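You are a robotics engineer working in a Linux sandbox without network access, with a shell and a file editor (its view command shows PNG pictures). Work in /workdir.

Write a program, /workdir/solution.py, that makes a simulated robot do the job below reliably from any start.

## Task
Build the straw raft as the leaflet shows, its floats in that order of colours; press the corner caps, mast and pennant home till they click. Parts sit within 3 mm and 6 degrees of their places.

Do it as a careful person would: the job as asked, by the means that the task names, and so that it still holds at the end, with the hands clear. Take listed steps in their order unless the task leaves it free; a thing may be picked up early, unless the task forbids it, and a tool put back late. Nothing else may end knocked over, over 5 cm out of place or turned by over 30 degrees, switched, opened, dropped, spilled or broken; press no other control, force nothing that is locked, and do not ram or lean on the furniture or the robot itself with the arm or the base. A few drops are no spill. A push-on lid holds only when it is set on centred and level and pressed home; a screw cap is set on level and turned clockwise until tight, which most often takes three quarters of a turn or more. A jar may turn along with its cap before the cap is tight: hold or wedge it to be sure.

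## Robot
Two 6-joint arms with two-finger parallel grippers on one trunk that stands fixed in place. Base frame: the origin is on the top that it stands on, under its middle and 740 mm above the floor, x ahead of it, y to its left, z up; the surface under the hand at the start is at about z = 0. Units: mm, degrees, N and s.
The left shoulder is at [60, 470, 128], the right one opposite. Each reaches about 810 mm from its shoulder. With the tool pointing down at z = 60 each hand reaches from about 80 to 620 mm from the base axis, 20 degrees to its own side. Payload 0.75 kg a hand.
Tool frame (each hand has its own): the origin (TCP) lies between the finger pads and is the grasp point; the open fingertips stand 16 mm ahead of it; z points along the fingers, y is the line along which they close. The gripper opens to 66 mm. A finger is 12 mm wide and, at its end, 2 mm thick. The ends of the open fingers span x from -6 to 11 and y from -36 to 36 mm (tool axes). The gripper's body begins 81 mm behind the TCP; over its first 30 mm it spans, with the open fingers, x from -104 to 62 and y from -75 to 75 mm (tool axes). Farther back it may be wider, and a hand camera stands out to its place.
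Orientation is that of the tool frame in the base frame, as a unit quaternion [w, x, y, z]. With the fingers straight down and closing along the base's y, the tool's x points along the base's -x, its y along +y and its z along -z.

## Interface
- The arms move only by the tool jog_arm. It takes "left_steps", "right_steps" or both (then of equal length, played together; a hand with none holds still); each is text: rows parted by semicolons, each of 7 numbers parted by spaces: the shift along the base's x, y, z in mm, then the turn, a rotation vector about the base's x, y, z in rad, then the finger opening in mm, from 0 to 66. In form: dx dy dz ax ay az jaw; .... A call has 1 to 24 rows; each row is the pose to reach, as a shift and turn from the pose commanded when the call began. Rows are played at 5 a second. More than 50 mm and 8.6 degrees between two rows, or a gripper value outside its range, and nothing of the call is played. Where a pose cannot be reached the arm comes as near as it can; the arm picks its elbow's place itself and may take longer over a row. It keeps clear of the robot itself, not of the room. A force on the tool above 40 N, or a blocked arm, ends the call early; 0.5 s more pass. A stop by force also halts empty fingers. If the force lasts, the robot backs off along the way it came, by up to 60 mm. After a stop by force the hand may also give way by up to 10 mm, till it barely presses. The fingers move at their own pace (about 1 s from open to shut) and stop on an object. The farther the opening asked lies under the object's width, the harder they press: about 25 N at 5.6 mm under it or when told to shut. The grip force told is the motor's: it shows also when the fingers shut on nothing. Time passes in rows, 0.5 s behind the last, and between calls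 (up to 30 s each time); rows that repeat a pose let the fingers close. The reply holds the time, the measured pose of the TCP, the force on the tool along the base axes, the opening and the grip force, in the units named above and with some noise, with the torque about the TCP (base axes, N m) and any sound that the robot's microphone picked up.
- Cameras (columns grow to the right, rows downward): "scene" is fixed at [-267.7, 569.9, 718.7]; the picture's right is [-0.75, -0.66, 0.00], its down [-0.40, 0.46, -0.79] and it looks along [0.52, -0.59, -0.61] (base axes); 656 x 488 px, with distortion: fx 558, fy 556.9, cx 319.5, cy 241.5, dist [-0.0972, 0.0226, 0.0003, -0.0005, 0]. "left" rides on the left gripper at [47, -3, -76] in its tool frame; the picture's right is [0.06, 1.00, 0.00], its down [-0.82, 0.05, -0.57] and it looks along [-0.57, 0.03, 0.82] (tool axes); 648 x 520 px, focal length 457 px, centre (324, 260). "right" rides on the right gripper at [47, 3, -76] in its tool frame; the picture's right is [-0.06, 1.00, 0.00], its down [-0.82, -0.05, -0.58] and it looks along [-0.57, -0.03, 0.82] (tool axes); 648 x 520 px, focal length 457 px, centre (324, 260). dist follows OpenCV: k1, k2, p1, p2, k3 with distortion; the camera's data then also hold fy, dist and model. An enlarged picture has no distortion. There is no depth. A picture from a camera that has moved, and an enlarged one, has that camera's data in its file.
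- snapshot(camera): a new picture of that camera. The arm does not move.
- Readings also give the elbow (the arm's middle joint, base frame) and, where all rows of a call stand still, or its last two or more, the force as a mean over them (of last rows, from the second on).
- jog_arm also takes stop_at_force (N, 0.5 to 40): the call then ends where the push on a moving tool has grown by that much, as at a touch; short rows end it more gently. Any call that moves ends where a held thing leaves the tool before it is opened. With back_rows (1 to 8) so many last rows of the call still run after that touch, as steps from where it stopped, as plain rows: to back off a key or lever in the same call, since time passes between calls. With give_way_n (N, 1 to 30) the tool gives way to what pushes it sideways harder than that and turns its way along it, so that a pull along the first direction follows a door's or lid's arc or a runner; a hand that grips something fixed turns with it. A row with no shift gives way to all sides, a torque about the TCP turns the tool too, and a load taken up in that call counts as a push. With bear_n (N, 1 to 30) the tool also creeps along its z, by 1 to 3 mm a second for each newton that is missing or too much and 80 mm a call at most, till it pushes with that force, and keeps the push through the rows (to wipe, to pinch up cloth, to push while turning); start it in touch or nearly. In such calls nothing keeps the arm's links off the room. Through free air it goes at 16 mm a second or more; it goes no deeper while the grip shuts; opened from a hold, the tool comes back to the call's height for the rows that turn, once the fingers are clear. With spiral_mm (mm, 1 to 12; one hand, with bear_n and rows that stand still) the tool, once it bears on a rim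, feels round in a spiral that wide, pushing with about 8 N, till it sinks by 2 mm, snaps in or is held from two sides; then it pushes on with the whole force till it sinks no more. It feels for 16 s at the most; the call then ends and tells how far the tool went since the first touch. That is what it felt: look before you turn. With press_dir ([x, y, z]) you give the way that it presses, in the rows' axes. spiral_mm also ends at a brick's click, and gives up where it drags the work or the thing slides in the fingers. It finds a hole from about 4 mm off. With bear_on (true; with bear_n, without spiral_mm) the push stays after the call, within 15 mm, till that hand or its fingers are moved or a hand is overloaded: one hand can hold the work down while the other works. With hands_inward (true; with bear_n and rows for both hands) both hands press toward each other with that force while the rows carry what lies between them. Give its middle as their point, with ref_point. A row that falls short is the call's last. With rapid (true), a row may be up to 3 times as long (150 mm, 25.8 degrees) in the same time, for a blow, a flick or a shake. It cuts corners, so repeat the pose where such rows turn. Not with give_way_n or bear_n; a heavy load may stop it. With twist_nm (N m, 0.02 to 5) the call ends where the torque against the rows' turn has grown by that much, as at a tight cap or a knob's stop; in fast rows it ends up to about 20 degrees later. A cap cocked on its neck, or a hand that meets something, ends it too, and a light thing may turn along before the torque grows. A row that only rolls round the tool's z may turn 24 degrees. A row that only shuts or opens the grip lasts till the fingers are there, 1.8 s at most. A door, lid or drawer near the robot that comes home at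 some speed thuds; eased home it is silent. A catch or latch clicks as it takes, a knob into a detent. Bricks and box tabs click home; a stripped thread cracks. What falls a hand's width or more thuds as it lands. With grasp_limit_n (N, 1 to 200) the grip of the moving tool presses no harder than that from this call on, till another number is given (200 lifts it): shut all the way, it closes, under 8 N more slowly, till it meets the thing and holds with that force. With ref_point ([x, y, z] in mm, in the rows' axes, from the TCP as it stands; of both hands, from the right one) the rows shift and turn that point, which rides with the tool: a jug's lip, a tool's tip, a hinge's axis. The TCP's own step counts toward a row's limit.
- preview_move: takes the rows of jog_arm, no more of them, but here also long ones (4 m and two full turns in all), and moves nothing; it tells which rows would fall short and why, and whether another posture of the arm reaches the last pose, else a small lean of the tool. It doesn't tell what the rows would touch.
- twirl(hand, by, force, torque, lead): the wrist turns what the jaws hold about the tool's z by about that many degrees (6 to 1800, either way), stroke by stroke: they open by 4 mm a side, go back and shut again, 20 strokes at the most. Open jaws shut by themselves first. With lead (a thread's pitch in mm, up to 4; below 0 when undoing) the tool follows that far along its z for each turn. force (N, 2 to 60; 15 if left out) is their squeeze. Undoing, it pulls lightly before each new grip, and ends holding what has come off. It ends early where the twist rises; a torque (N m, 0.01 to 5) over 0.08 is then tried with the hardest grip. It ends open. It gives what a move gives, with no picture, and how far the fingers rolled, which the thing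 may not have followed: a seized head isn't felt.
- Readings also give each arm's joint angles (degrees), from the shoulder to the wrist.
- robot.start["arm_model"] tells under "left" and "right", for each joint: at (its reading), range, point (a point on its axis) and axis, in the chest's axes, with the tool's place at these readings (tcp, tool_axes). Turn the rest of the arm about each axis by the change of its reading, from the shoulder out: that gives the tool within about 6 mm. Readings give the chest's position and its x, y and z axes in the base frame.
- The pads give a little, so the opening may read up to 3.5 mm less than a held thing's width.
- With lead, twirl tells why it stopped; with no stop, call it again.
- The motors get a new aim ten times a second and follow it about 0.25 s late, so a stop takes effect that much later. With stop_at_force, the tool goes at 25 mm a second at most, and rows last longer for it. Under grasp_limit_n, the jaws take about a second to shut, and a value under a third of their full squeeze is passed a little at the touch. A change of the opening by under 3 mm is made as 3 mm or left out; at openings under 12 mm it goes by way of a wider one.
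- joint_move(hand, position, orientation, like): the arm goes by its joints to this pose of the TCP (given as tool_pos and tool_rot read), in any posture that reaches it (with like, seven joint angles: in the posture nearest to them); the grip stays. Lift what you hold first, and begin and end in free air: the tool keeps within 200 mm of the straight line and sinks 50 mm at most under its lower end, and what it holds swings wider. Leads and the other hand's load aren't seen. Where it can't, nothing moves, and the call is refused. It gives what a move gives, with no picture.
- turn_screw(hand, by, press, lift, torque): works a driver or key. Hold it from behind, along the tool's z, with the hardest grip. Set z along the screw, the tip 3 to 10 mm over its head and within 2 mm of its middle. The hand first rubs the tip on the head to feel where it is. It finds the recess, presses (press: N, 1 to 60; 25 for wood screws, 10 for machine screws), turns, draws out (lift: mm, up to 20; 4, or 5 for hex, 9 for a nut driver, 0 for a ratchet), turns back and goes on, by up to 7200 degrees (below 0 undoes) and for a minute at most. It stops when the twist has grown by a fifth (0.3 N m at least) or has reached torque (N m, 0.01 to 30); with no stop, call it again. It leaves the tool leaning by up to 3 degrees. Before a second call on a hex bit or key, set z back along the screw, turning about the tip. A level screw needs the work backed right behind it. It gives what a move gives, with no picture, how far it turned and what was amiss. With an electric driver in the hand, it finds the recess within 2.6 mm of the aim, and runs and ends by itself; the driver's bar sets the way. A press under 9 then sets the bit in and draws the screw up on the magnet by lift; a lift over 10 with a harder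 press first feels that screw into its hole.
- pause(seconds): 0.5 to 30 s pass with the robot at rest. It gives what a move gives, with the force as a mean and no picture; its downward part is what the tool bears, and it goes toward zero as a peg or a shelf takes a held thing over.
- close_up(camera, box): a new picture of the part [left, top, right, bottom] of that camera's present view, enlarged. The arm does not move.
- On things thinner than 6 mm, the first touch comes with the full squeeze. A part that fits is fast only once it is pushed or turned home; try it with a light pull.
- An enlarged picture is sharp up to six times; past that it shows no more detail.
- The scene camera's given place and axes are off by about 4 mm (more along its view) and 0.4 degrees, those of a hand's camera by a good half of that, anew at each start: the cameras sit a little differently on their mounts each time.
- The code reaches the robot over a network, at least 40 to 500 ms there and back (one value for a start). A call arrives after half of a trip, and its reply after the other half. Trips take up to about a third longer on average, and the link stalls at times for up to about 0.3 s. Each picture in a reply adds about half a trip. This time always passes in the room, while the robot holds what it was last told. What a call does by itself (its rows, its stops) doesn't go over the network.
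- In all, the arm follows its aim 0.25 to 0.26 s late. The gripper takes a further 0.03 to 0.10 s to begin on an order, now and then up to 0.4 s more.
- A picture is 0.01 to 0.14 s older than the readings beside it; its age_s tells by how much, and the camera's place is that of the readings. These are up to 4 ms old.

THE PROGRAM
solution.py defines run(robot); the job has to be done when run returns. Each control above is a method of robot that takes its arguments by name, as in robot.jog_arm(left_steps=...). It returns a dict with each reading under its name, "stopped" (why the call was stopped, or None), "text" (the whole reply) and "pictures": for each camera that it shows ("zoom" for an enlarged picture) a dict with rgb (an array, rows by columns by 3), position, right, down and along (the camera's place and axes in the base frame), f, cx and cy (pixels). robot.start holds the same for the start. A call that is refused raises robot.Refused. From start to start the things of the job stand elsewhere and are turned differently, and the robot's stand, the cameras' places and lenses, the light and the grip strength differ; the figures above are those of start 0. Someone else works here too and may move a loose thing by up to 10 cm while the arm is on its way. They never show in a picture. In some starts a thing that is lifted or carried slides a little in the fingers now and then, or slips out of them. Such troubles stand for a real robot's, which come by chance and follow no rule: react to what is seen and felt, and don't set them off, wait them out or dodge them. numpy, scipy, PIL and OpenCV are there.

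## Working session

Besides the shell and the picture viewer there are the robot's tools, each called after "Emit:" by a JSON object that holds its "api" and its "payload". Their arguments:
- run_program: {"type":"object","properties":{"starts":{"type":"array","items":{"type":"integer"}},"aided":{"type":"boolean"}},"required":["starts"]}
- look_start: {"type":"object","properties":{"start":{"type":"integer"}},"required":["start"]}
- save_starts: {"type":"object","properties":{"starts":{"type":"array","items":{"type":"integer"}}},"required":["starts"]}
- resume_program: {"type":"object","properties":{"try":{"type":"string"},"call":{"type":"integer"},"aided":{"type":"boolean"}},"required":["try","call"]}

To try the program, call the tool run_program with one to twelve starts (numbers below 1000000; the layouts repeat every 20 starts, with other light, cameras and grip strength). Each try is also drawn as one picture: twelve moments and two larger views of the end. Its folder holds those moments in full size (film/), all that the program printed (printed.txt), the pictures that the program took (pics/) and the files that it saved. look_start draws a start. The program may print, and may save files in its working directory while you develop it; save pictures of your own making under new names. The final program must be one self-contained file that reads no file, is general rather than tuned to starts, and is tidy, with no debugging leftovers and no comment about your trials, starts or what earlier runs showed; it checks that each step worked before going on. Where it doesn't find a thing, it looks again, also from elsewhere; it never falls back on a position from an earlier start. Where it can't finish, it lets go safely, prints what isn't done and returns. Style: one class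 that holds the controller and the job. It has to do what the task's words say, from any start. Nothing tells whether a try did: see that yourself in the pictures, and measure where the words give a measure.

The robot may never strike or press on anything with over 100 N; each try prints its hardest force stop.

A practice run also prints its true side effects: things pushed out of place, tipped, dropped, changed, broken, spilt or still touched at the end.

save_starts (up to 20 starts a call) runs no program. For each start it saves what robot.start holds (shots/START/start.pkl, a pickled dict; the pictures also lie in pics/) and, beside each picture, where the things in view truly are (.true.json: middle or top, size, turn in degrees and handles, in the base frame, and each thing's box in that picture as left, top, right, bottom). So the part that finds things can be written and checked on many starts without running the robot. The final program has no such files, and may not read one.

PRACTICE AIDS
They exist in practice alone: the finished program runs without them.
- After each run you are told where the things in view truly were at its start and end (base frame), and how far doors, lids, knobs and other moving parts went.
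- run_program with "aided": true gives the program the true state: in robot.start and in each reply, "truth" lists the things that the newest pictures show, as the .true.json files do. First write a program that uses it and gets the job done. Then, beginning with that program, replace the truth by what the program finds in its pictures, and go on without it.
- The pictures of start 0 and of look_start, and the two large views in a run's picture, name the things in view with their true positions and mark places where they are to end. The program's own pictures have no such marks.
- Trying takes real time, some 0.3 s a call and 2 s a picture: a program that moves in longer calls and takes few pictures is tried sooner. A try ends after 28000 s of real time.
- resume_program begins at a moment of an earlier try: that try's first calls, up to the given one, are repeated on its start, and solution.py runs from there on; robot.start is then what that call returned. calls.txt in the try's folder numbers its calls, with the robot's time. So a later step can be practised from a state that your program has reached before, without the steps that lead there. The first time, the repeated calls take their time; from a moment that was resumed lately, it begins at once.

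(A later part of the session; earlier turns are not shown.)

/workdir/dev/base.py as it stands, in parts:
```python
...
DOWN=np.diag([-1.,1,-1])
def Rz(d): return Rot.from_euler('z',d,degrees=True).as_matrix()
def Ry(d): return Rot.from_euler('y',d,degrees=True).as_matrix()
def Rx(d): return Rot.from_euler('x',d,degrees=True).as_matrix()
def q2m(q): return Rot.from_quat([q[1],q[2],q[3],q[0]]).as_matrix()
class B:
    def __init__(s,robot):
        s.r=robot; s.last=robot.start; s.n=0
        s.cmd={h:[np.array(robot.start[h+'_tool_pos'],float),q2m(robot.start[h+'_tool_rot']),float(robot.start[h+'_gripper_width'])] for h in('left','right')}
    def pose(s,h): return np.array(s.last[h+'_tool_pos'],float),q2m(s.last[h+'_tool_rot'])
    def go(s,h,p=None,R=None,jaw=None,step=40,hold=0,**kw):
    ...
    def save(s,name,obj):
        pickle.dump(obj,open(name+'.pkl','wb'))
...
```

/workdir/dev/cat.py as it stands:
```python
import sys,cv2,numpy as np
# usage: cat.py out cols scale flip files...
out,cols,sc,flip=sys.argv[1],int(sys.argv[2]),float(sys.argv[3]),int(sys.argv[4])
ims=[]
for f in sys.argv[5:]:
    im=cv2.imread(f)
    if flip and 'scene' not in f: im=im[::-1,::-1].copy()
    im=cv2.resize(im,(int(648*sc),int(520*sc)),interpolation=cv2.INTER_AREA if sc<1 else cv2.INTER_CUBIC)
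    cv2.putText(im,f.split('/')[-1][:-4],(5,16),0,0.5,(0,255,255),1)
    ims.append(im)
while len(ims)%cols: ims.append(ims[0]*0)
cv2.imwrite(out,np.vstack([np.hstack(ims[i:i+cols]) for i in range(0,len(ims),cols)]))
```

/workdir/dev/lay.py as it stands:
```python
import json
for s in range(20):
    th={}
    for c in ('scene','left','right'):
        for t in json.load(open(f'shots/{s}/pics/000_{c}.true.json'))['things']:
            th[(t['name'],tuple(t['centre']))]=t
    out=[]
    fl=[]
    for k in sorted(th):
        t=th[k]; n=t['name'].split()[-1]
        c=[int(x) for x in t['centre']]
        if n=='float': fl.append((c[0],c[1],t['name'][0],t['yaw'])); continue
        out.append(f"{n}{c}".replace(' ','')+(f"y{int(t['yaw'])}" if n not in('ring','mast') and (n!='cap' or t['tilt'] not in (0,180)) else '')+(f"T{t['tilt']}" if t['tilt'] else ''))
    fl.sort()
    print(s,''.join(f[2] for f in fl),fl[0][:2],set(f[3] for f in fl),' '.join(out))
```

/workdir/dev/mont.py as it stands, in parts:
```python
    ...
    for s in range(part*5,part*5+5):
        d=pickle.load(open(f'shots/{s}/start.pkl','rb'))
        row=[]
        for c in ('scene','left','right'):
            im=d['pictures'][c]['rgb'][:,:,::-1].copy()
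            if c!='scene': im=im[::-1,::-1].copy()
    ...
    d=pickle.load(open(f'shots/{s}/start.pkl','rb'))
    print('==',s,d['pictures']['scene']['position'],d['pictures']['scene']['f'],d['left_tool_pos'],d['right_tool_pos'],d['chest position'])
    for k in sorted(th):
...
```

View /workdir/dev/o.png

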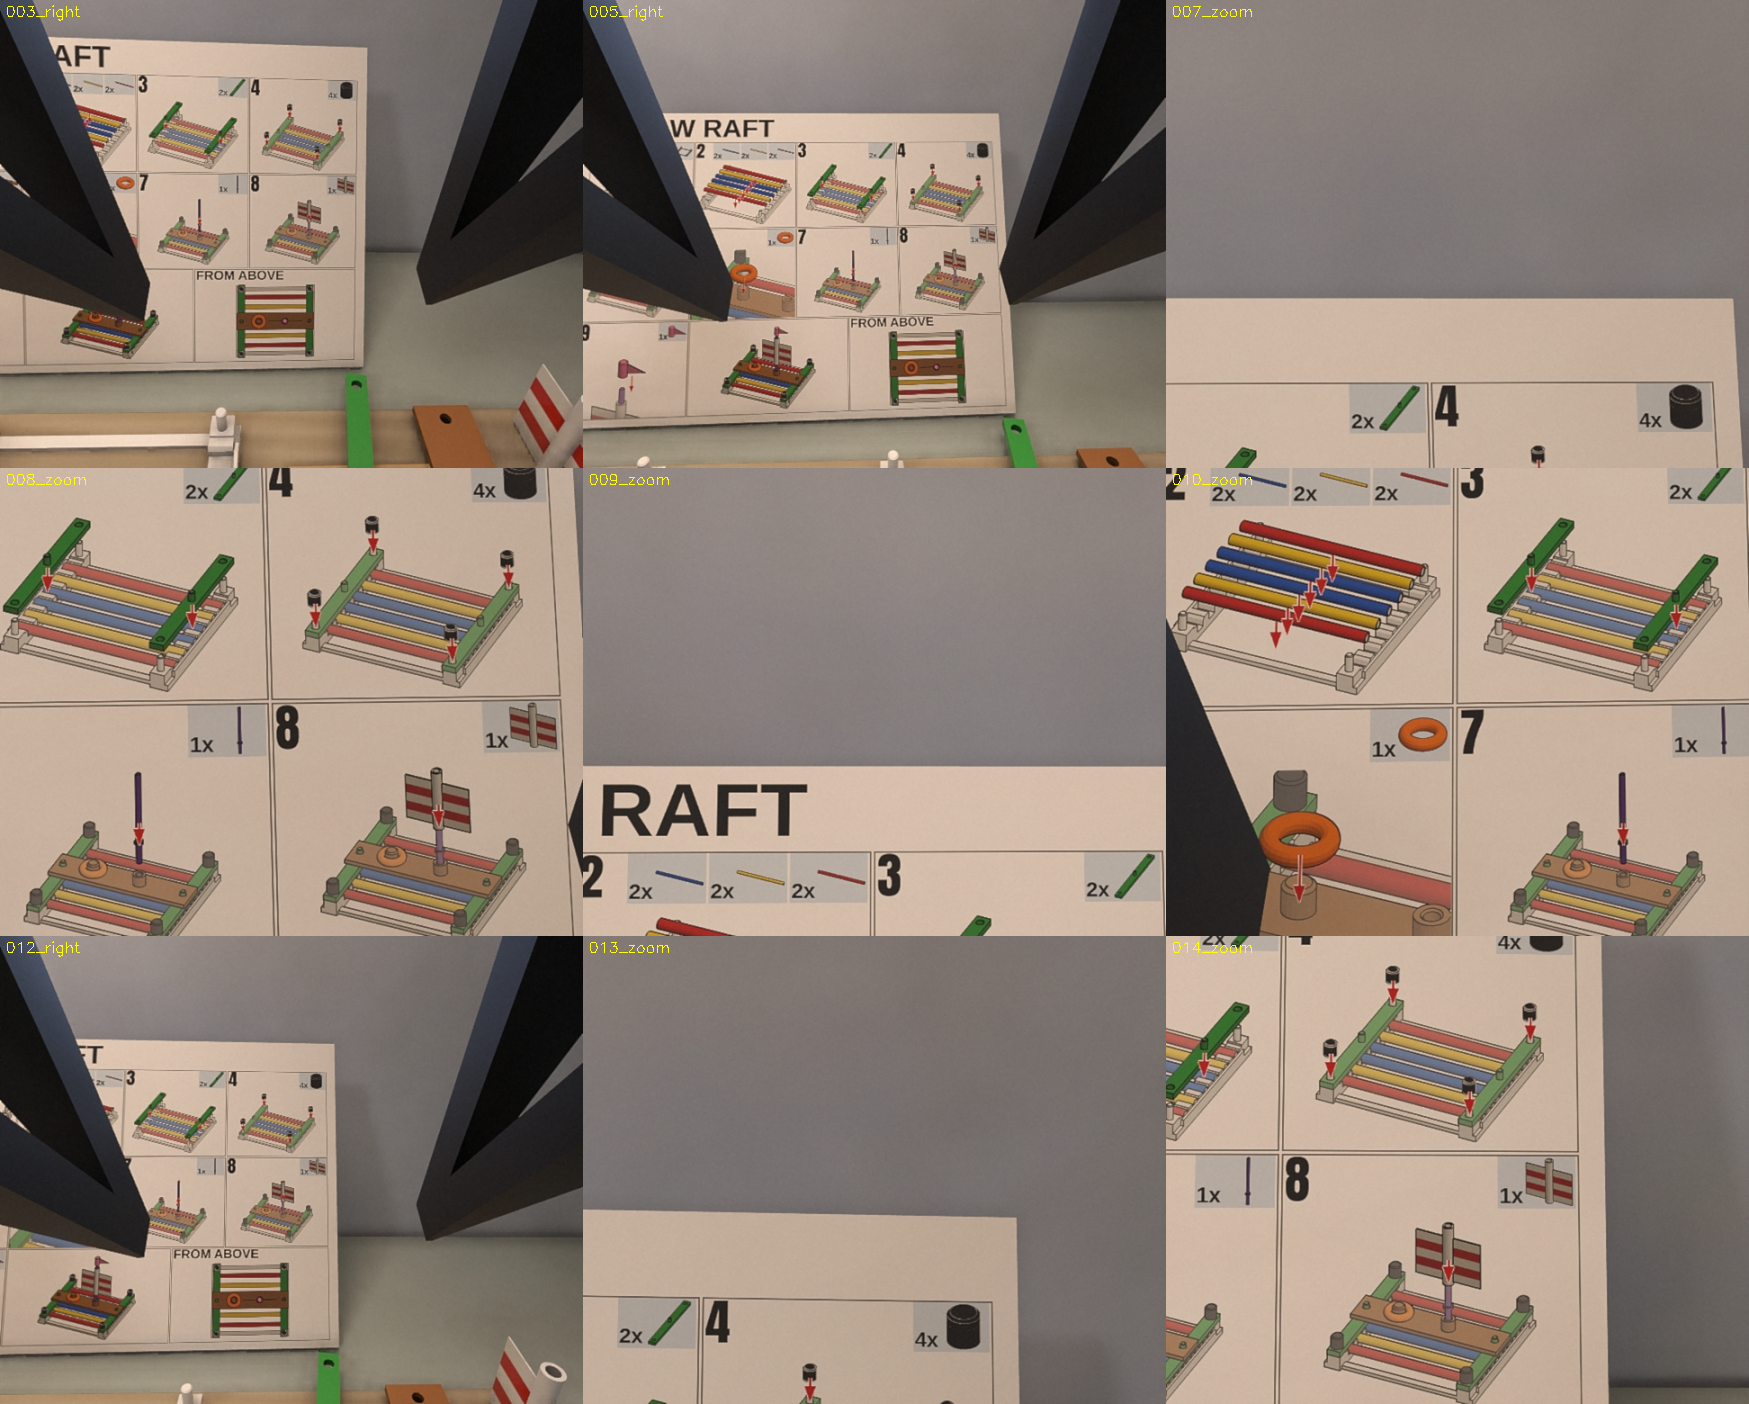

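View /workdir/dev/o2.png

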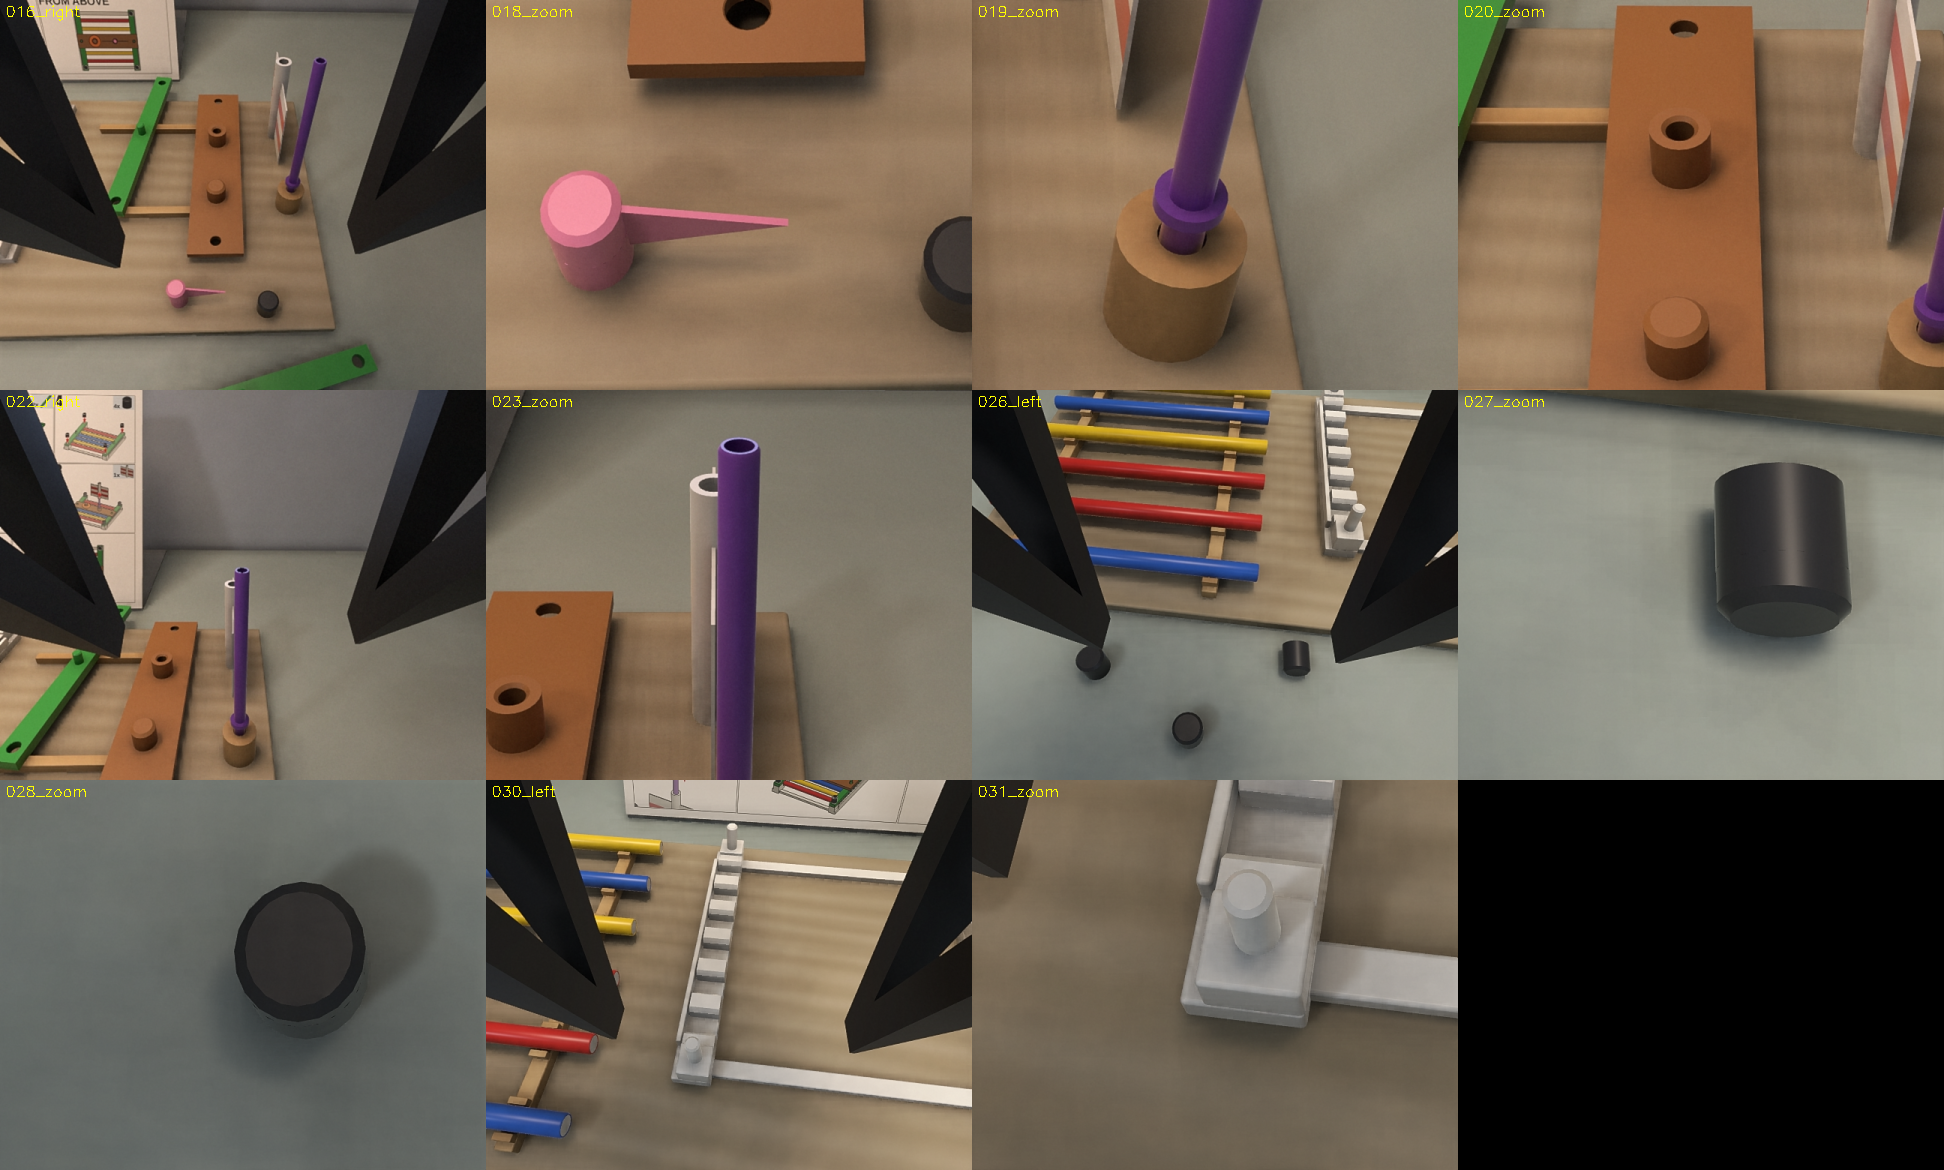

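```bash
cd /workdir; cat > dev/camvar.py <<'E'
import pickle,numpy as np,json
exec(open('dev/base.py').read())
np.set_printoptions(precision=2,suppress=True,linewidth=200)
for s in range(20):
    d=pickle.load(open(f'shots/{s}/start.pkl','rb'))
    o=[]
    for h in('left','right'):
        p=d['pictures'][h]; R=q2m(d[h+'_tool_rot']); t=np.array(d[h+'_tool_pos'])
        o.append(f"{R.T@(p['position']-t)} {R.T@p['along']} f{p['f']} {p['cx']},{p['cy']} {p['rgb'].shape[:2]} {'dist' in p}")
    print(s,*o,d['arm_model']['left']['point'][1], d['pictures']['scene']['position'].round(),d['pictures']['scene']['f'])
d=pickle.load(open(f'shots/15/start.pkl','rb'))
for c in('scene','left','right'):
    for t in json.load(open(f'shots/15/pics/000_{c}.true.json'))['things']:
        if 'board' in t['name'] or 'frame' in t['name'] or 'penn' in t['name']: print(t)
names=set()
for s in range(20):
    for c in('scene','left','right'):
        for t in json.load(open(f'shots/{s}/pics/000_{c}.true.json'))['things']: names.add((t['name'],tuple(t['size'])))
print(names)
ims=[]
for s in range(5,20):
    d=pickle.load(open(f'shots/{s}/start.pkl','rb'))
    im=cv2.resize(d['pictures']['right']['rgb'][::-1,::-1,::-1],(360,289),interpolation=cv2.INTER_AREA); cv2.putText(im,str(s),(5,20),0,0.7,(0,255,255),2); ims.append(im)
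cv2.imwrite('dev/o.png',np.vstack([np.hstack(ims[i:i+5]) for i in (0,5,10)]))
E
python3 dev/camvar.py
```

```text
0 [ 47.35  -2.47 -76.16] [-0.57  0.04  0.82] f456.7 324.0,260.0 (520, 648) False [ 46.44   2.86 -75.88] [-0.57 -0.03  0.82] f456.7 324.0,260.0 (520, 648) False [60.0, 470.0, 0.0] [-268.  570.  719.] 558.0
1 [ 47.34  -3.42 -75.88] [-0.57  0.04  0.82] f456.7 324.0,260.0 (520, 648) False [ 47.64   3.22 -75.96] [-0.57 -0.04  0.82] f456.7 324.0,260.0 (520, 648) False [60.0, 470.0, 0.0] [-524. 1160. 1224.] 606.8
2 [ 47.65  -3.48 -75.87] [-0.57  0.04  0.82] f456.7 324.0,260.0 (520, 648) False [ 47.34   3.22 -75.88] [-0.57 -0.03  0.82] f456.7 324.0,260.0 (520, 648) False [60.0, 470.0, 0.0] [-40. 663. 816.] 473.4
3 [ 46.94  -3.51 -75.89] [-0.57  0.04  0.82] f456.7 324.0,260.0 (520, 648) False [ 47.86   3.04 -75.86] [-0.57 -0.03  0.82] f456.7 324.0,260.0 (520, 648) False [60.0, 470.0, 0.0] [-271. -526.  712.] 536.1
4 [ 46.59  -2.91 -76.16] [-0.57  0.03  0.82] f456.7 324.0,260.0 (520, 648) False [ 46.85   2.32 -75.96] [-0.57 -0.04  0.82] f456.7 324.0,260.0 (520, 648) False [60.0, 470.0, 0.0] [  36. -618.  972.] 503.9
5 [ 47.14  -2.97 -76.07] [-0.58  0.03  0.82] f456.7 324.0,260.0 (520, 648) False [ 47.45   3.48 -75.88] [-0.58 -0.03  0.82] f456.7 324.0,260.0 (520, 648) False [60.0, 470.0, 0.0] [-398.  621.  646.] 606.8
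6 [ 46.54  -2.51 -75.78] [-0.57  0.04  0.82] f456.7 324.0,260.0 (520, 648) False [ 46.54   2.36 -75.87] [-0.57 -0.03  0.82] f456.7 324.0,260.0 (520, 648) False [60.0, 470.0, 0.0] [-359.  567.  668.] 606.8
7 [ 47.5   -2.48 -75.86] [-0.57  0.04  0.82] f456.7 324.0,260.0 (520, 648) False [ 46.64   3.66 -76.19] [-0.57 -0.03  0.82] f456.7 324.0,260.0 (520, 648) False [60.0, 470.0, 0.0] [114. 854. 496.] 577.3
8 [ 46.7   -2.62 -75.77] [-0.57  0.03  0.82] f456.7 324.0,260.0 (520, 648) False [ 46.85   2.22 -75.77] [-0.57 -0.03  0.82] f456.7 324.0,260.0 (520, 648) False [60.0, 470.0, 0.0] [   2. -284. 1061.] 542.4
9 [ 47.14  -2.38 -75.55] [-0.57  0.03  0.82] f456.7 324.0,260.0 (520, 648) False [ 46.19   2.42 -75.86] [-0.57 -0.03  0.82] f456.7 324.0,260.0 (520, 648) False [60.0, 470.0, 0.0] [ 71. 605. 858.] 559.4
10 [ 46.6   -2.97 -75.79] [-0.57  0.03  0.82] f456.7 324.0,260.0 (520, 648) False [ 47.54   2.22 -75.76] [-0.58 -0.03  0.82] f456.7 324.0,260.0 (520, 648) False [60.0, 470.0, 0.0] [ 75. 888. 362.] 565.0
11 [ 47.82  -2.74 -75.96] [-0.58  0.03  0.82] f456.7 324.0,260.0 (520, 648) False [ 46.48   3.76 -75.8 ] [-0.57 -0.04  0.82] f456.7 324.0,260.0 (520, 648) False [60.0, 470.0, 0.0] [-215.  450.  948.] 539.8
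12 [ 46.25  -2.72 -75.89] [-0.57  0.03  0.82] f456.7 324.0,260.0 (520, 648) False [ 46.95   1.97 -75.96] [-0.57 -0.03  0.82] f456.7 324.0,260.0 (520, 648) False [60.0, 470.0, 0.0] [-413.  538.  656.] 606.8
13 [ 46.75  -3.37 -76.08] [-0.57  0.03  0.82] f456.7 324.0,260.0 (520, 648) False [ 47.5    2.56 -76.27] [-0.57 -0.04  0.82] f456.7 324.0,260.0 (520, 648) False [60.0, 470.0, 0.0] [-120.  780. 1191.] 606.8
14 [ 47.59  -2.87 -75.86] [-0.57  0.03  0.82] f456.7 324.0,260.0 (520, 648) False [ 46.68   3.51 -76.15] [-0.57 -0.04  0.82] f456.7 324.0,260.0 (520, 648) False [60.0, 470.0, 0.0] [-394.  575.  702.] 538.5
15 [ 46.39  -3.37 -76.08] [-0.57  0.04  0.82] f456.7 324.0,260.0 (520, 648) False [ 47.45   2.08 -75.65] [-0.57 -0.04  0.82] f456.7 324.0,260.0 (520, 648) False [60.0, 470.0, 0.0] [-90. 924. 989.] 606.8
16 [ 47.65  -2.43 -75.47] [-0.57  0.03  0.82] f456.7 324.0,260.0 (520, 648) False [ 46.29   2.81 -76.06] [-0.57 -0.04  0.82] f456.7 324.0,260.0 (520, 648) False [60.0, 470.0, 0.0] [-342. -598.  636.] 575.4
17 [ 46.85  -2.37 -76.17] [-0.57  0.03  0.82] f456.7 324.0,260.0 (520, 648) False [ 46.68   2.51 -75.66] [-0.57 -0.04  0.82] f456.7 324.0,260.0 (520, 648) False [60.0, 470.0, 0.0] [  25.  202. 1057.] 491.6
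18 [ 47.06  -2.23 -75.86] [-0.58  0.03  0.82] f456.7 324.0,260.0 (520, 648) False [ 46.39   2.81 -76.18] [-0.57 -0.04  0.82] f456.7 324.0,260.0 (520, 648) False [60.0, 470.0, 0.0] [-377. 1008. 1422.] 606.8
19 [ 46.59  -3.22 -75.96] [-0.57  0.04  0.82] f456.7 324.0,260.0 (520, 648) False [ 47.2    2.38 -75.86] [-0.58 -0.03  0.82] f456.7 324.0,260.0 (520, 648) False [60.0, 470.0, 0.0] [-224.  636. 1250.] 606.8
{'name': 'pink pennant', 'centre': [250.0, -254.0, 21.0], 'size': [43.0, 14.0, 24.0], 'yaw': -90.0, 'tilt': 0, 'foot_top_z': [9.0, 33.0], 'box': [333, 183, 340, 197]}
{'name': 'white raft frame', 'centre': [380.0, 0.0, 29.0], 'size': [208.0, 194.0, 40.0], 'yaw': -90.0, 'tilt': 0, 'foot_top_z': [9.0, 49.0], 'box': [194, 207, 262, 283]}
{'name': 'straw raft board', 'centre': [360.0, 0.0, 20.0], 'size': [720.0, 270.0, 39.0], 'yaw': -90.0, 'tilt': 0, 'foot_top_z': [0.0, 39.0], 'box': [130, 158, 357, 390]}
{'name': 'pink pennant', 'centre': [250.0, -254.0, 21.0], 'size': [43.0, 14.0, 24.0], 'yaw': -90.0, 'tilt': 0, 'foot_top_z': [9.0, 33.0]}
{'name': 'white raft frame', 'centre': [380.0, 0.0, 29.0], 'size': [208.0, 194.0, 40.0], 'yaw': -90.0, 'tilt': 0, 'foot_top_z': [9.0, 49.0], 'box': [0, 0, 281, 289]}
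{'name': 'straw raft board', 'centre': [360.0, 0.0, 20.0], 'size': [720.0, 270.0, 39.0], 'yaw': -90.0, 'tilt': 0, 'foot_top_z': [0.0, 39.0], 'box': [0, 0, 648, 294]}
{'name': 'pink pennant', 'centre': [250.0, -254.0, 21.0], 'size': [43.0, 14.0, 24.0], 'yaw': -90.0, 'tilt': 0, 'foot_top_z': [9.0, 33.0]}
{'name': 'white raft frame', 'centre': [380.0, 0.0, 29.0], 'size': [208.0, 194.0, 40.0], 'yaw': -90.0, 'tilt': 0, 'foot_top_z': [9.0, 49.0], 'box': [445, 0, 592, 254]}
{'name': 'straw raft board', 'centre': [360.0, 0.0, 20.0], 'size': [720.0, 270.0, 39.0], 'yaw': -90.0, 'tilt': 0, 'foot_top_z': [0.0, 39.0], 'box': [69, 0, 648, 282]}
{('orange life ring', (39.0, 39.0, 11.0)), ('striped sail', (92.0, 14.0, 90.0)), ('blue float', (200.0, 12.0, 12.0)), ('red float', (200.0, 12.0, 12.0)), ('green clamp bar', (18.0, 196.0, 20.0)), ('black corner cap', (16.0, 16.0, 17.0)), ('purple mast', (13.0, 13.0, 150.0)), ('white raft frame', (208.0, 194.0, 40.0)), ('straw raft board', (720.0, 270.0, 39.0)), ('pink pennant', (43.0, 14.0, 24.0)), ('brown deck', (206.0, 46.0, 22.0)), ('yellow float', (200.0, 12.0, 12.0))}
```

View /workdir/dev/o.png

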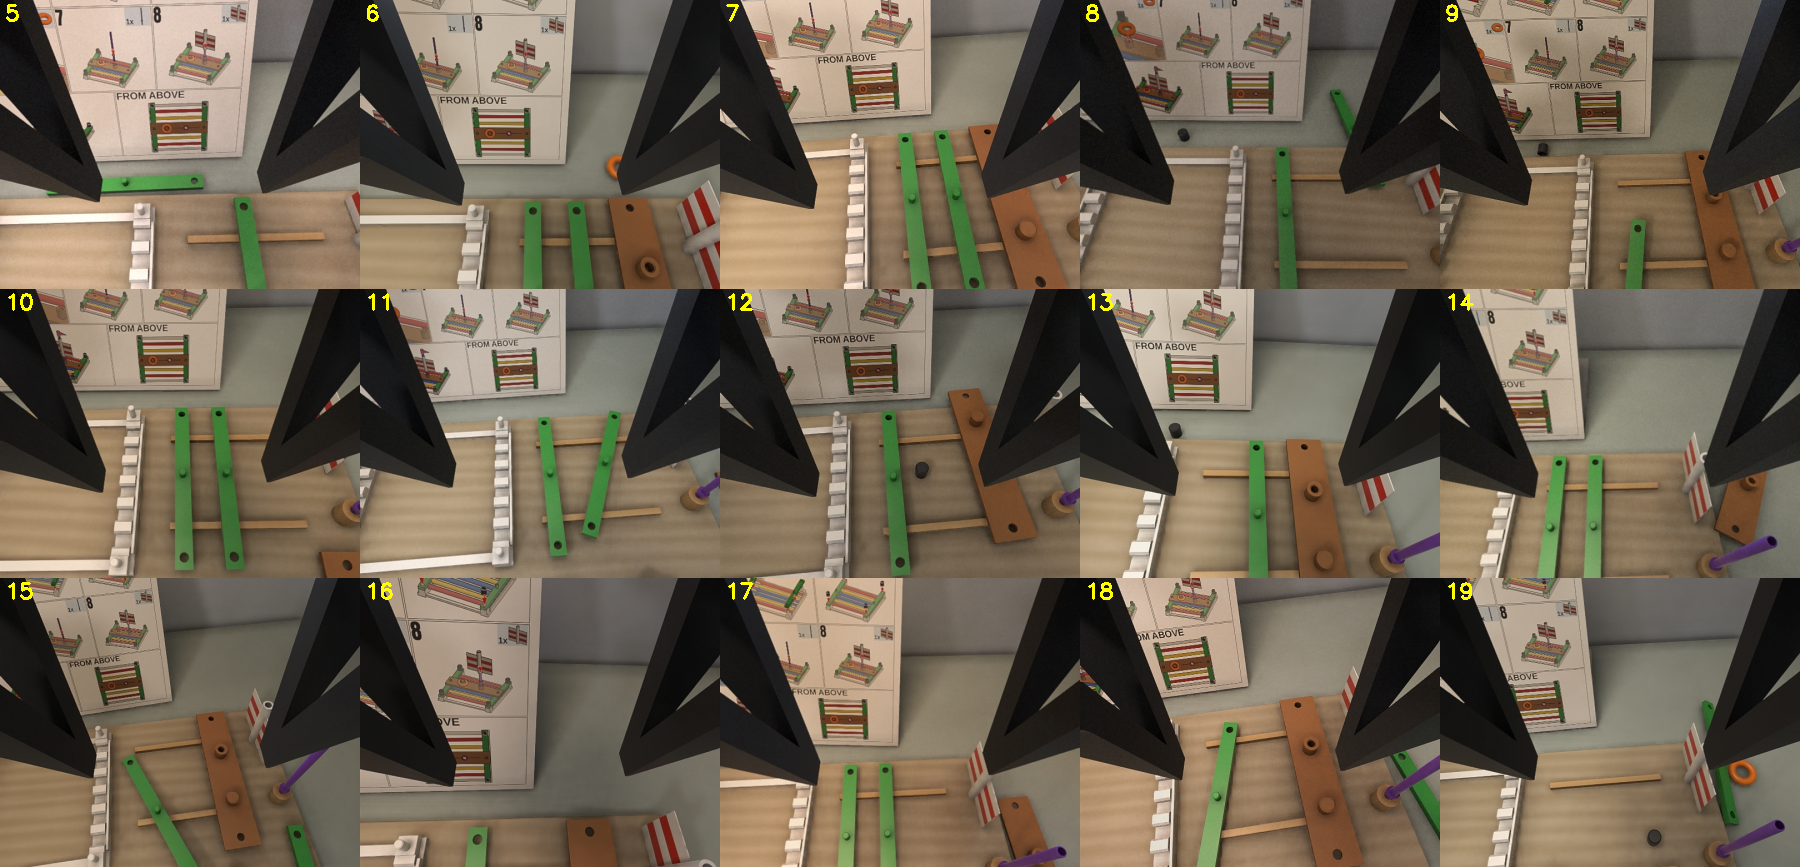

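```bash
cd /workdir
cat > dev/kin.py <<'E'
def Tm(R=None,p=None):
    T=np.eye(4)
    if R is not None: T[:3,:3]=R
    if p is not None: T[:3,3]=p
    return T
def fk(h,q):
    sg=-1 if h=='left' else 1
    q1,q2,q3,q4,q5,q6=q
    T=Tm(Rz(sg*q1),[60,-sg*470,128])@Tm(Ry(q2))@Tm(Ry(q3-90),[60,0,300])@Tm(Rx(sg*q4),[0,0,0])@Tm(Ry(q5),[300,0,0])@Tm(Rx(sg*q6))@Tm(Ry(90),[200,0,0])
    return T
def ik(h,T):
    sg=-1 if h=='left' else 1
    w=T[:3,3]-200*T[:3,2]-np.array([60,-sg*470,128]); az=np.degrees(np.arctan2(w[1],w[0]))
    r=np.hypot(w[0],w[1]); d=np.linalg.norm(w); a=np.hypot(300,60); b=300
    if d>a+b-3: return None
    A=np.degrees(np.arccos((a*a+d*d-b*b)/(2*a*d))); C=180-np.degrees(np.arccos((a*a+b*b-d*d)/(2*a*b)))
    q2=np.degrees(np.arctan2(r,w[2]))-A-11.31; q3=C+11.31
    M=(Rz(az)@Ry(q2+q3-90)).T@T[:3,:3]@Ry(-90)
    e=Rot.from_matrix(M).as_euler('XYX',degrees=True)
    return np.array([sg*az,q2,q3,sg*e[0],e[1],sg*e[2]])
E
python3 - <<'E'
exec(open('dev/base.py').read()); exec(open('dev/kin.py').read())
np.set_printoptions(precision=3,suppress=True)
d=pickle.load(open('shots/0/start.pkl','rb'))
for h in('left','right'):
    q=np.array(d['arm_model'][h]['at'])[[0,1,3,4,5,6]]
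    T=fk(h,q); print(T[:3],d[h+'_tool_pos'],d['arm_model'][h]['tool_axes'],ik(h,T),q)
print(fk('left',[57.2, 42.2,14.5, -12.9, 114.8, 50.6]),q2m([0.124, 0.002, 0.992, -0.002]),[377.7, 51.8, 281.3])
E
cat dev/base.py dev/kin.py > solution.py; cat >> solution.py <<'E'
def run(robot):
    b=B(robot); rng=np.random.default_rng(1); data=[]
    def jgo(h,q):
        q0=ik(h,Tm(b.cmd[h][1],b.cmd[h][0])); n=int(np.ceil(np.abs(q-q0).max()/30))
        for k in range(1,n+1):
            T=fk(h,q0+(q-q0)*k/n); r=b.go(h,T[:3,3],T[:3,:3],hold=3*(k==n))
        return r
    for h,o in(('left','right'),('right','left')):
        sg=1 if h=='left' else -1
        b.go(o,[230,-sg*330,280],DOWN)
        k=0
        while k<30:
            tgt=np.array([rng.uniform(300,440),rng.uniform(-70,120)*sg,10])
            yaw=rng.uniform(-180,180); R=Rz(yaw)@Ry(rng.uniform(-25,40))@Rx(rng.uniform(-25,25))@DOWN
            ax=R@np.array([-.57,0,.82]); dist=rng.uniform(190,330)
            cam=tgt-ax*dist; p=cam-R@np.array([47,0,-76])
            q=ik(h,Tm(R,p))
            if q is None or abs(q[5])>165 or q[4]>120 or q[4]<35 or q[2]<22 or abs(q[3])>70 or p[2]<130 or p[0]>430 or p[0]<150: continue
            if h=='right' and p[1]<-190 and p[2]<230: continue
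            body=p+R@np.array([-104,0,-81])
            if body[0]>500 or body[2]<120: continue
            try: r=jgo(h,q)
            except robot.Refused as e: print(e); continue
            if r['stopped'] or 'out of reach' in r['text']: print(r['text']); b.cmd[h][:2]=b.pose(h)
            pic=robot.snapshot(camera=h)['pictures'][h]
            data.append(dict(h=h,cmd=Tm(R,p),read={k:v for k,v in r.items() if k not in('pictures','truth')},pic=pic)); k+=1
        jgo(h,ik(h,Tm(DOWN,[300,sg*150,250])))
    b.save('calib',data)
E
```

```text
[[ -1.      0.006  -0.012 333.662]
 [  0.006   1.      0.012 112.423]
 [  0.012   0.012  -1.    242.47 ]] [333.4, 113.0, 242.8] [[-0.9999, 0.0053, 0.0108], [0.0054, 0.9999, 0.0115], [-0.0107, 0.0116, -0.9999]] [ 52.52  19.82  60.09   0.12 101.02  52.19] [ 52.52  19.82  60.09   0.12 101.02  52.19]
[[  -1.      -0.006   -0.011  321.36 ]
 [  -0.006    1.      -0.012 -144.949]
 [   0.011   -0.012   -1.     221.528]] [321.4, -145.1, 222.1] [[-0.9999, -0.0049, 0.0101], [-0.005, 0.9999, -0.0117], [-0.01, -0.0118, -0.9999]] [51.17 11.89 75.76  0.06 93.26 50.84] [51.17 11.89 75.76  0.06 93.26 50.84]
[[ -0.97    0.006   0.244 377.791]
 [  0.005   1.     -0.004  51.708]
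 [ -0.244  -0.003  -0.97  280.672]
 [  0.      0.      0.      1.   ]] [[-0.969  0.004  0.246]
 [ 0.003  1.    -0.004]
 [-0.246 -0.003 -0.969]] [377.7, 51.8, 281.3]
```

Emit:
{"api": "run_program", "payload": {"starts": [7,22]}}

```text
start 7: the program ran to its end; ended at 468 s after 301 calls; force stops 0; side effects: none; picture: runs/005_start7/film.png
truly, at the start (base frame, mm): red float middle [295.0, 250.0, 23.0], turned -90.0 degrees; yellow float middle [381.0, 250.0, 23.0], turned -90.0 degrees; blue float middle [252.0, 250.0, 23.0], turned -90.0 degrees; blue float middle [424.0, 250.0, 23.0], turned -90.0 degrees; yellow float middle [467.0, 250.0, 23.0], turned -90.0 degrees; red float middle [338.0, 250.0, 23.0], turned -90.0 degrees; green clamp bar middle [385.0, -155.0, 27.0], turned -90.0 degrees; green clamp bar middle [385.0, -205.0, 27.0], turned -90.0 degrees; brown deck middle [385.0, -268.0, 28.0], turned 0.0 degrees; orange life ring middle [124.0, -36.0, 6.0], turned -42.0 degrees; striped sail middle [435.0, -330.0, 54.0], turned 0.0 degrees; black corner cap middle [349.0, 129.0, 18.0], turned -176.0 degrees; black corner cap middle [196.0, -31.0, 9.0], turned -118.0 degrees; black corner cap middle [182.0, 194.0, 9.0], turned -123.0 degrees; black corner cap middle [254.0, -158.0, 18.0], turned 86.0 degrees; purple mast middle [340.0, -335.0, 84.0], turned -90.0 degrees
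truly, at the end (base frame, mm): red float middle [295.0, 250.0, 23.0], turned -90.0 degrees; yellow float middle [381.0, 250.0, 23.0], turned -90.0 degrees; blue float middle [252.0, 250.0, 23.0], turned -90.0 degrees; blue float middle [424.0, 250.0, 23.0], turned -90.0 degrees; yellow float middle [467.0, 250.0, 23.0], turned -90.0 degrees; red float middle [338.0, 250.0, 23.0], turned -90.0 degrees; green clamp bar middle [385.0, -155.0, 27.0], turned -90.0 degrees; green clamp bar middle [385.0, -205.0, 27.0], turned -90.0 degrees; brown deck middle [385.0, -268.0, 28.0], turned 0.0 degrees; orange life ring middle [124.0, -36.0, 6.0], turned -42.0 degrees; striped sail middle [435.0, -330.0, 54.0], turned 0.0 degrees; black corner cap middle [349.0, 129.0, 18.0], turned -176.0 degrees; black corner cap middle [196.0, -31.0, 9.0], turned -118.0 degrees; black corner cap middle [182.0, 194.0, 9.0], turned -123.0 degrees; black corner cap middle [254.0, -158.0, 18.0], turned 86.0 degrees; purple mast middle [340.0, -335.0, 84.0], turned -90.0 degrees

start 22: the program ran to its end; ended at 427 s after 301 calls; force stops 0; side effects: none; picture: runs/005_start22/film.png
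truly, at the start (base frame, mm): red float middle [295.0, 350.0, 23.0], turned -90.0 degrees; yellow float middle [381.0, 350.0, 23.0], turned -90.0 degrees; blue float middle [252.0, 350.0, 23.0], turned -90.0 degrees; blue float middle [424.0, 350.0, 23.0], turned -90.0 degrees; yellow float middle [467.0, 350.0, 23.0], turned -90.0 degrees; red float middle [338.0, 350.0, 23.0], turned -90.0 degrees; green clamp bar middle [385.0, -55.0, 27.0], turned -90.0 degrees; green clamp bar middle [385.0, -105.0, 27.0], turned -90.0 degrees; brown deck middle [385.0, -168.0, 28.0], turned 0.0 degrees; orange life ring middle [372.0, -328.0, 6.0], turned 179.0 degrees; striped sail middle [435.0, -230.0, 54.0], turned 0.0 degrees; black corner cap middle [195.0, 44.0, 8.0], turned 83.0 degrees; black corner cap middle [190.0, -148.0, 9.0], turned -33.0 degrees; black corner cap middle [242.0, -231.0, 18.0], turned 65.0 degrees; purple mast middle [340.0, -235.0, 84.0], turned -90.0 degrees; pink pennant middle [250.0, -154.0, 21.0], turned -90.0 degrees
truly, at the end (base frame, mm): red float middle [295.0, 350.0, 23.0], turned -90.0 degrees; yellow float middle [381.0, 350.0, 23.0], turned -90.0 degrees; blue float middle [252.0, 350.0, 23.0], turned -90.0 degrees; blue float middle [424.0, 350.0, 23.0], turned -90.0 degrees; yellow float middle [467.0, 350.0, 23.0], turned -90.0 degrees; red float middle [338.0, 350.0, 23.0], turned -90.0 degrees; green clamp bar middle [385.0, -55.0, 27.0], turned -90.0 degrees; green clamp bar middle [385.0, -105.0, 27.0], turned -90.0 degrees; brown deck middle [385.0, -168.0, 28.0], turned 0.0 degrees; orange life ring middle [372.0, -328.0, 6.0], turned 179.0 degrees; striped sail middle [435.0, -230.0, 54.0], turned 0.0 degrees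; black corner cap middle [195.0, 44.0, 8.0], turned 83.0 degrees; black corner cap middle [190.0, -148.0, 9.0], turned -33.0 degrees; black corner cap middle [242.0, -231.0, 18.0], turned 65.0 degrees; purple mast middle [340.0, -235.0, 84.0], turned -90.0 degrees; pink pennant middle [250.0, -154.0, 21.0], turned -90.0 degrees
```

```bash
cd /workdir; ls runs; for d in $(ls -d runs/* | tail -2); do ls $d; head -c 1500 $d/printed.txt; done
```

```text
002_start1
003_start0
004_start0
005_start22
005_start7
calib.pkl
calls.txt
film
film.png
pics
printed.txt
solution.py
calib.pkl
calls.txt
film
film.png
pics
printed.txt
solution.py
```

```bash
cd /workdir; head -12 runs/005_start7/calls.txt; ls -l --time-style=full-iso runs/005_start7 runs/005_start22 | cut -c30-; python3 - <<'E'
exec(open('dev/base.py').read()); exec(open('dev/kin.py').read())
np.set_printoptions(precision=1,suppress=True,linewidth=200)
D=pickle.load(open('runs/005_start7/calib.pkl','rb'))
for d in D[:14]+D[30:38]:
    h=d['h']; r=d['read']; q=np.array(r[h+'_joint angles'])[[0,1,3,4,5,6]]
    print(h[0],q,'dq',q-ik(h,d['cmd']),'dp',np.array(r[h+'_tool_pos'])-d['cmd'][:3,3],'F',np.array(r[h+'_force']))
ims=[cv2.resize(d['pic']['rgb'][:,:,::-1],(324,260),interpolation=cv2.INTER_AREA) for d in D[:12]+D[30:36]]
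cv2.imwrite('dev/o.png',np.vstack([np.hstack(ims[i:i+6]) for i in (0,6,12)]))
E
```

```text
1 1.9 s jog_arm
2 3.6 s jog_arm
3 5.2 s jog_arm
4 6.8 s jog_arm
5 8.6 s jog_arm
6 10.8 s jog_arm
7 11.2 s snapshot
8 13.0 s jog_arm
9 15.4 s jog_arm
10 15.7 s snapshot
11 17.4 s jog_arm
12 19.0 s jog_arm


2873 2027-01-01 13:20:50.710446365 +0000 calib.pkl
5897 1970-01-01 00:00:00.000000000 +0000 calls.txt
4096 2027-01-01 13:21:02.790446874 +0000 film
5234 1970-01-01 00:00:00.000000000 +0000 film.png
4096 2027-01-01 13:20:44.658421111 +0000 pics
   0 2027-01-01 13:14:51.905634643 +0000 printed.txt
4452 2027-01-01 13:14:51.591020868 +0000 solution.py



2767 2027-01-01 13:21:12.258447273 +0000 calib.pkl
5903 1970-01-01 00:00:00.000000000 +0000 calls.txt
4096 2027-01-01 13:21:24.678447797 +0000 film
6260 1970-01-01 00:00:00.000000000 +0000 film.png
4096 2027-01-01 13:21:05.582728297 +0000 pics
   0 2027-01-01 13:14:51.607692010 +0000 printed.txt
4452 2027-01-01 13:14:51.281221106 +0000 solution.py
l [ 59.4  50.3  29.5 -33.5 121.5 -77.8] dq [-0.4  2.  -3.9  0.2  2.7 -1.5] dp [0.1 0.8 0.4] F [-8.6 15.  -4.2]
l [ 38.7  23.7  78.2  13.6  93.5 -32.4] dq [-0.3  1.5 -0.6  0.4  1.  -0.3] dp [-0.3  1.  -6.5] F [11.8 -8.9  0.2]
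l [63.6  5.4 96.5 -3.9 60.8 78.7] dq [ 0.   0.8  0.  -0.2 -0.1  0. ] dp [ 1.   0.1 -6. ] F [  6.  -10.4   1.4]
l [ 58.7   1.2  96.9  12.4  56.4 123.7] dq [ 0.7  1.3 -1.1 -2.   1.3  1.5] dp [-0.  -0.7 -6.2] F [ 4.3 -8.5  0. ]
l [  68.6    5.4  102.4  -28.1   39.  -158.3] dq [ 0.2  0.5 -1.6  0.3  2.6 -0.3] dp [1.2 1.1 3.5] F [ 0.  -1.   4.3]
l [ 62.2  40.1  44.4   0.3 119.1  17.3] dq [-0.1  0.2 -0.3  0.5  0.3 -0.4] dp [-1.  -0.3  0.5] F [-2.3  4.8 -0.1]
l [ 63.   43.7  39.   -6.3 102.6  17.2] dq [-0.5  0.   0.1  0.9  0.3 -0.4] dp [ 0.2  2.4 -1. ] F [-7.5 15.7 -3.6]
l [ 51.4  21.8  78.1  11.4  82.1 -28.4] dq [-0.4  1.6 -0.8  0.9  1.  -0.3] dp [ 0.  -0.3 -7.6] F [  9.2 -11.4   1.3]
l [68.6 13.9 81.6 -3.6 79.  76.5] dq [ 0.   0.8  0.2 -0.  -0.3 -0.1] dp [ 0.2 -0.3 -7.2] F [  4.7 -11.1   0.8]
l [49.6 20.6 71.9 21.7 99.3 65.4] dq [ 0.1 -0.6  0.7 -0.5 -0.6  0.3] dp [0.4 2.  0.6] F [-7.1  6.3 -3.3]
l [ 77.2  37.   39.8  -6.3  84.8 141.3] dq [ 0.3  1.4 -2.  -0.8  2.3 -0. ] dp [-1.4  1.  -3.8] F [-4.9 17.7 -6.9]
l [  53.    15.9   74.9  -18.7   68.  -114.9] dq [ 0.1  2.8 -2.7  0.4  3.3 -0.2] dp [  0.1  -2.5 -10.5] F [  8.5 -12.1   4.5]
l [64.  25.6 65.8  7.  85.8 84.6] dq [ 0.  -0.3  0.7 -0.8 -0.1  0.1] dp [ 0.8  3.2 -0.9] F [-6.4 13.1 -2.7]
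l [65.8 38.  45.4  8.3 99.4 65.4] dq [-0.  -0.8  1.9 -0.3 -1.2  0.3] dp [ 0.8  2.8 -1.2] F [-7.2 16.9 -5.1]
r [ 68.6  32.2  47.1 -25.7  97.6 -92. ] dq [-0.4  2.  -3.6  1.   3.4 -1.3] dp [-0.7 -0.9 -0.6] F [ -6.3 -14.9  -6. ]
r [  68.6   17.3   87.6  -24.    43.1 -161.6] dq [ 0.5  1.9 -1.7 -0.5  2.9  0.4] dp [ -0.   -0.1 -10.3] F [ 4.9 14.7  0.1]
r [ 73.9  31.7  60.6 -10.   95.7 110.7] dq [ 0.1 -0.1  0.4 -0.8  0.1 -0.3] dp [ 1.  -2.2 -0.1] F [ -3.8 -15.6  -5.4]
r [ 44.7  10.3 101.5  37.9  47.9  88.1] dq [ 0.5  0.8 -0.5 -1.7  0.2  2.1] dp [-0.9 -0.3 -6.3] F [8.2 8.8 0.4]
r [ 42.4  32.3  67.   30.8  78.  100.6] dq [ 0.5 -0.3  0.5 -1.  -0.1  0.9] dp [-3.3 -0.8 -1.2] F [-10.6  -9.8  -2.7]
r [ 43.7  17.6  90.5  39.4  60.6 119. ] dq [ 0.2  1.  -1.  -2.4  0.8  1.9] dp [ 1.6 -2.4 -7.8] F [9.6 8.4 1.2]
r [ 58.   30.9  63.4   4.2  85.  117.7] dq [ 0.3  0.2 -0.1 -0.8  0.6  0.7] dp [-0.6 -2.5 -0.9] F [ -6.8 -10.4  -1.8]
r [ 57.2  53.   18.2   5.   81.2 157.8] dq [ 0.6  4.6 -9.5 -1.3  5.7  1. ] dp [-1.   1.9  1.9] F [-0.4 -0.7  2.6]
```

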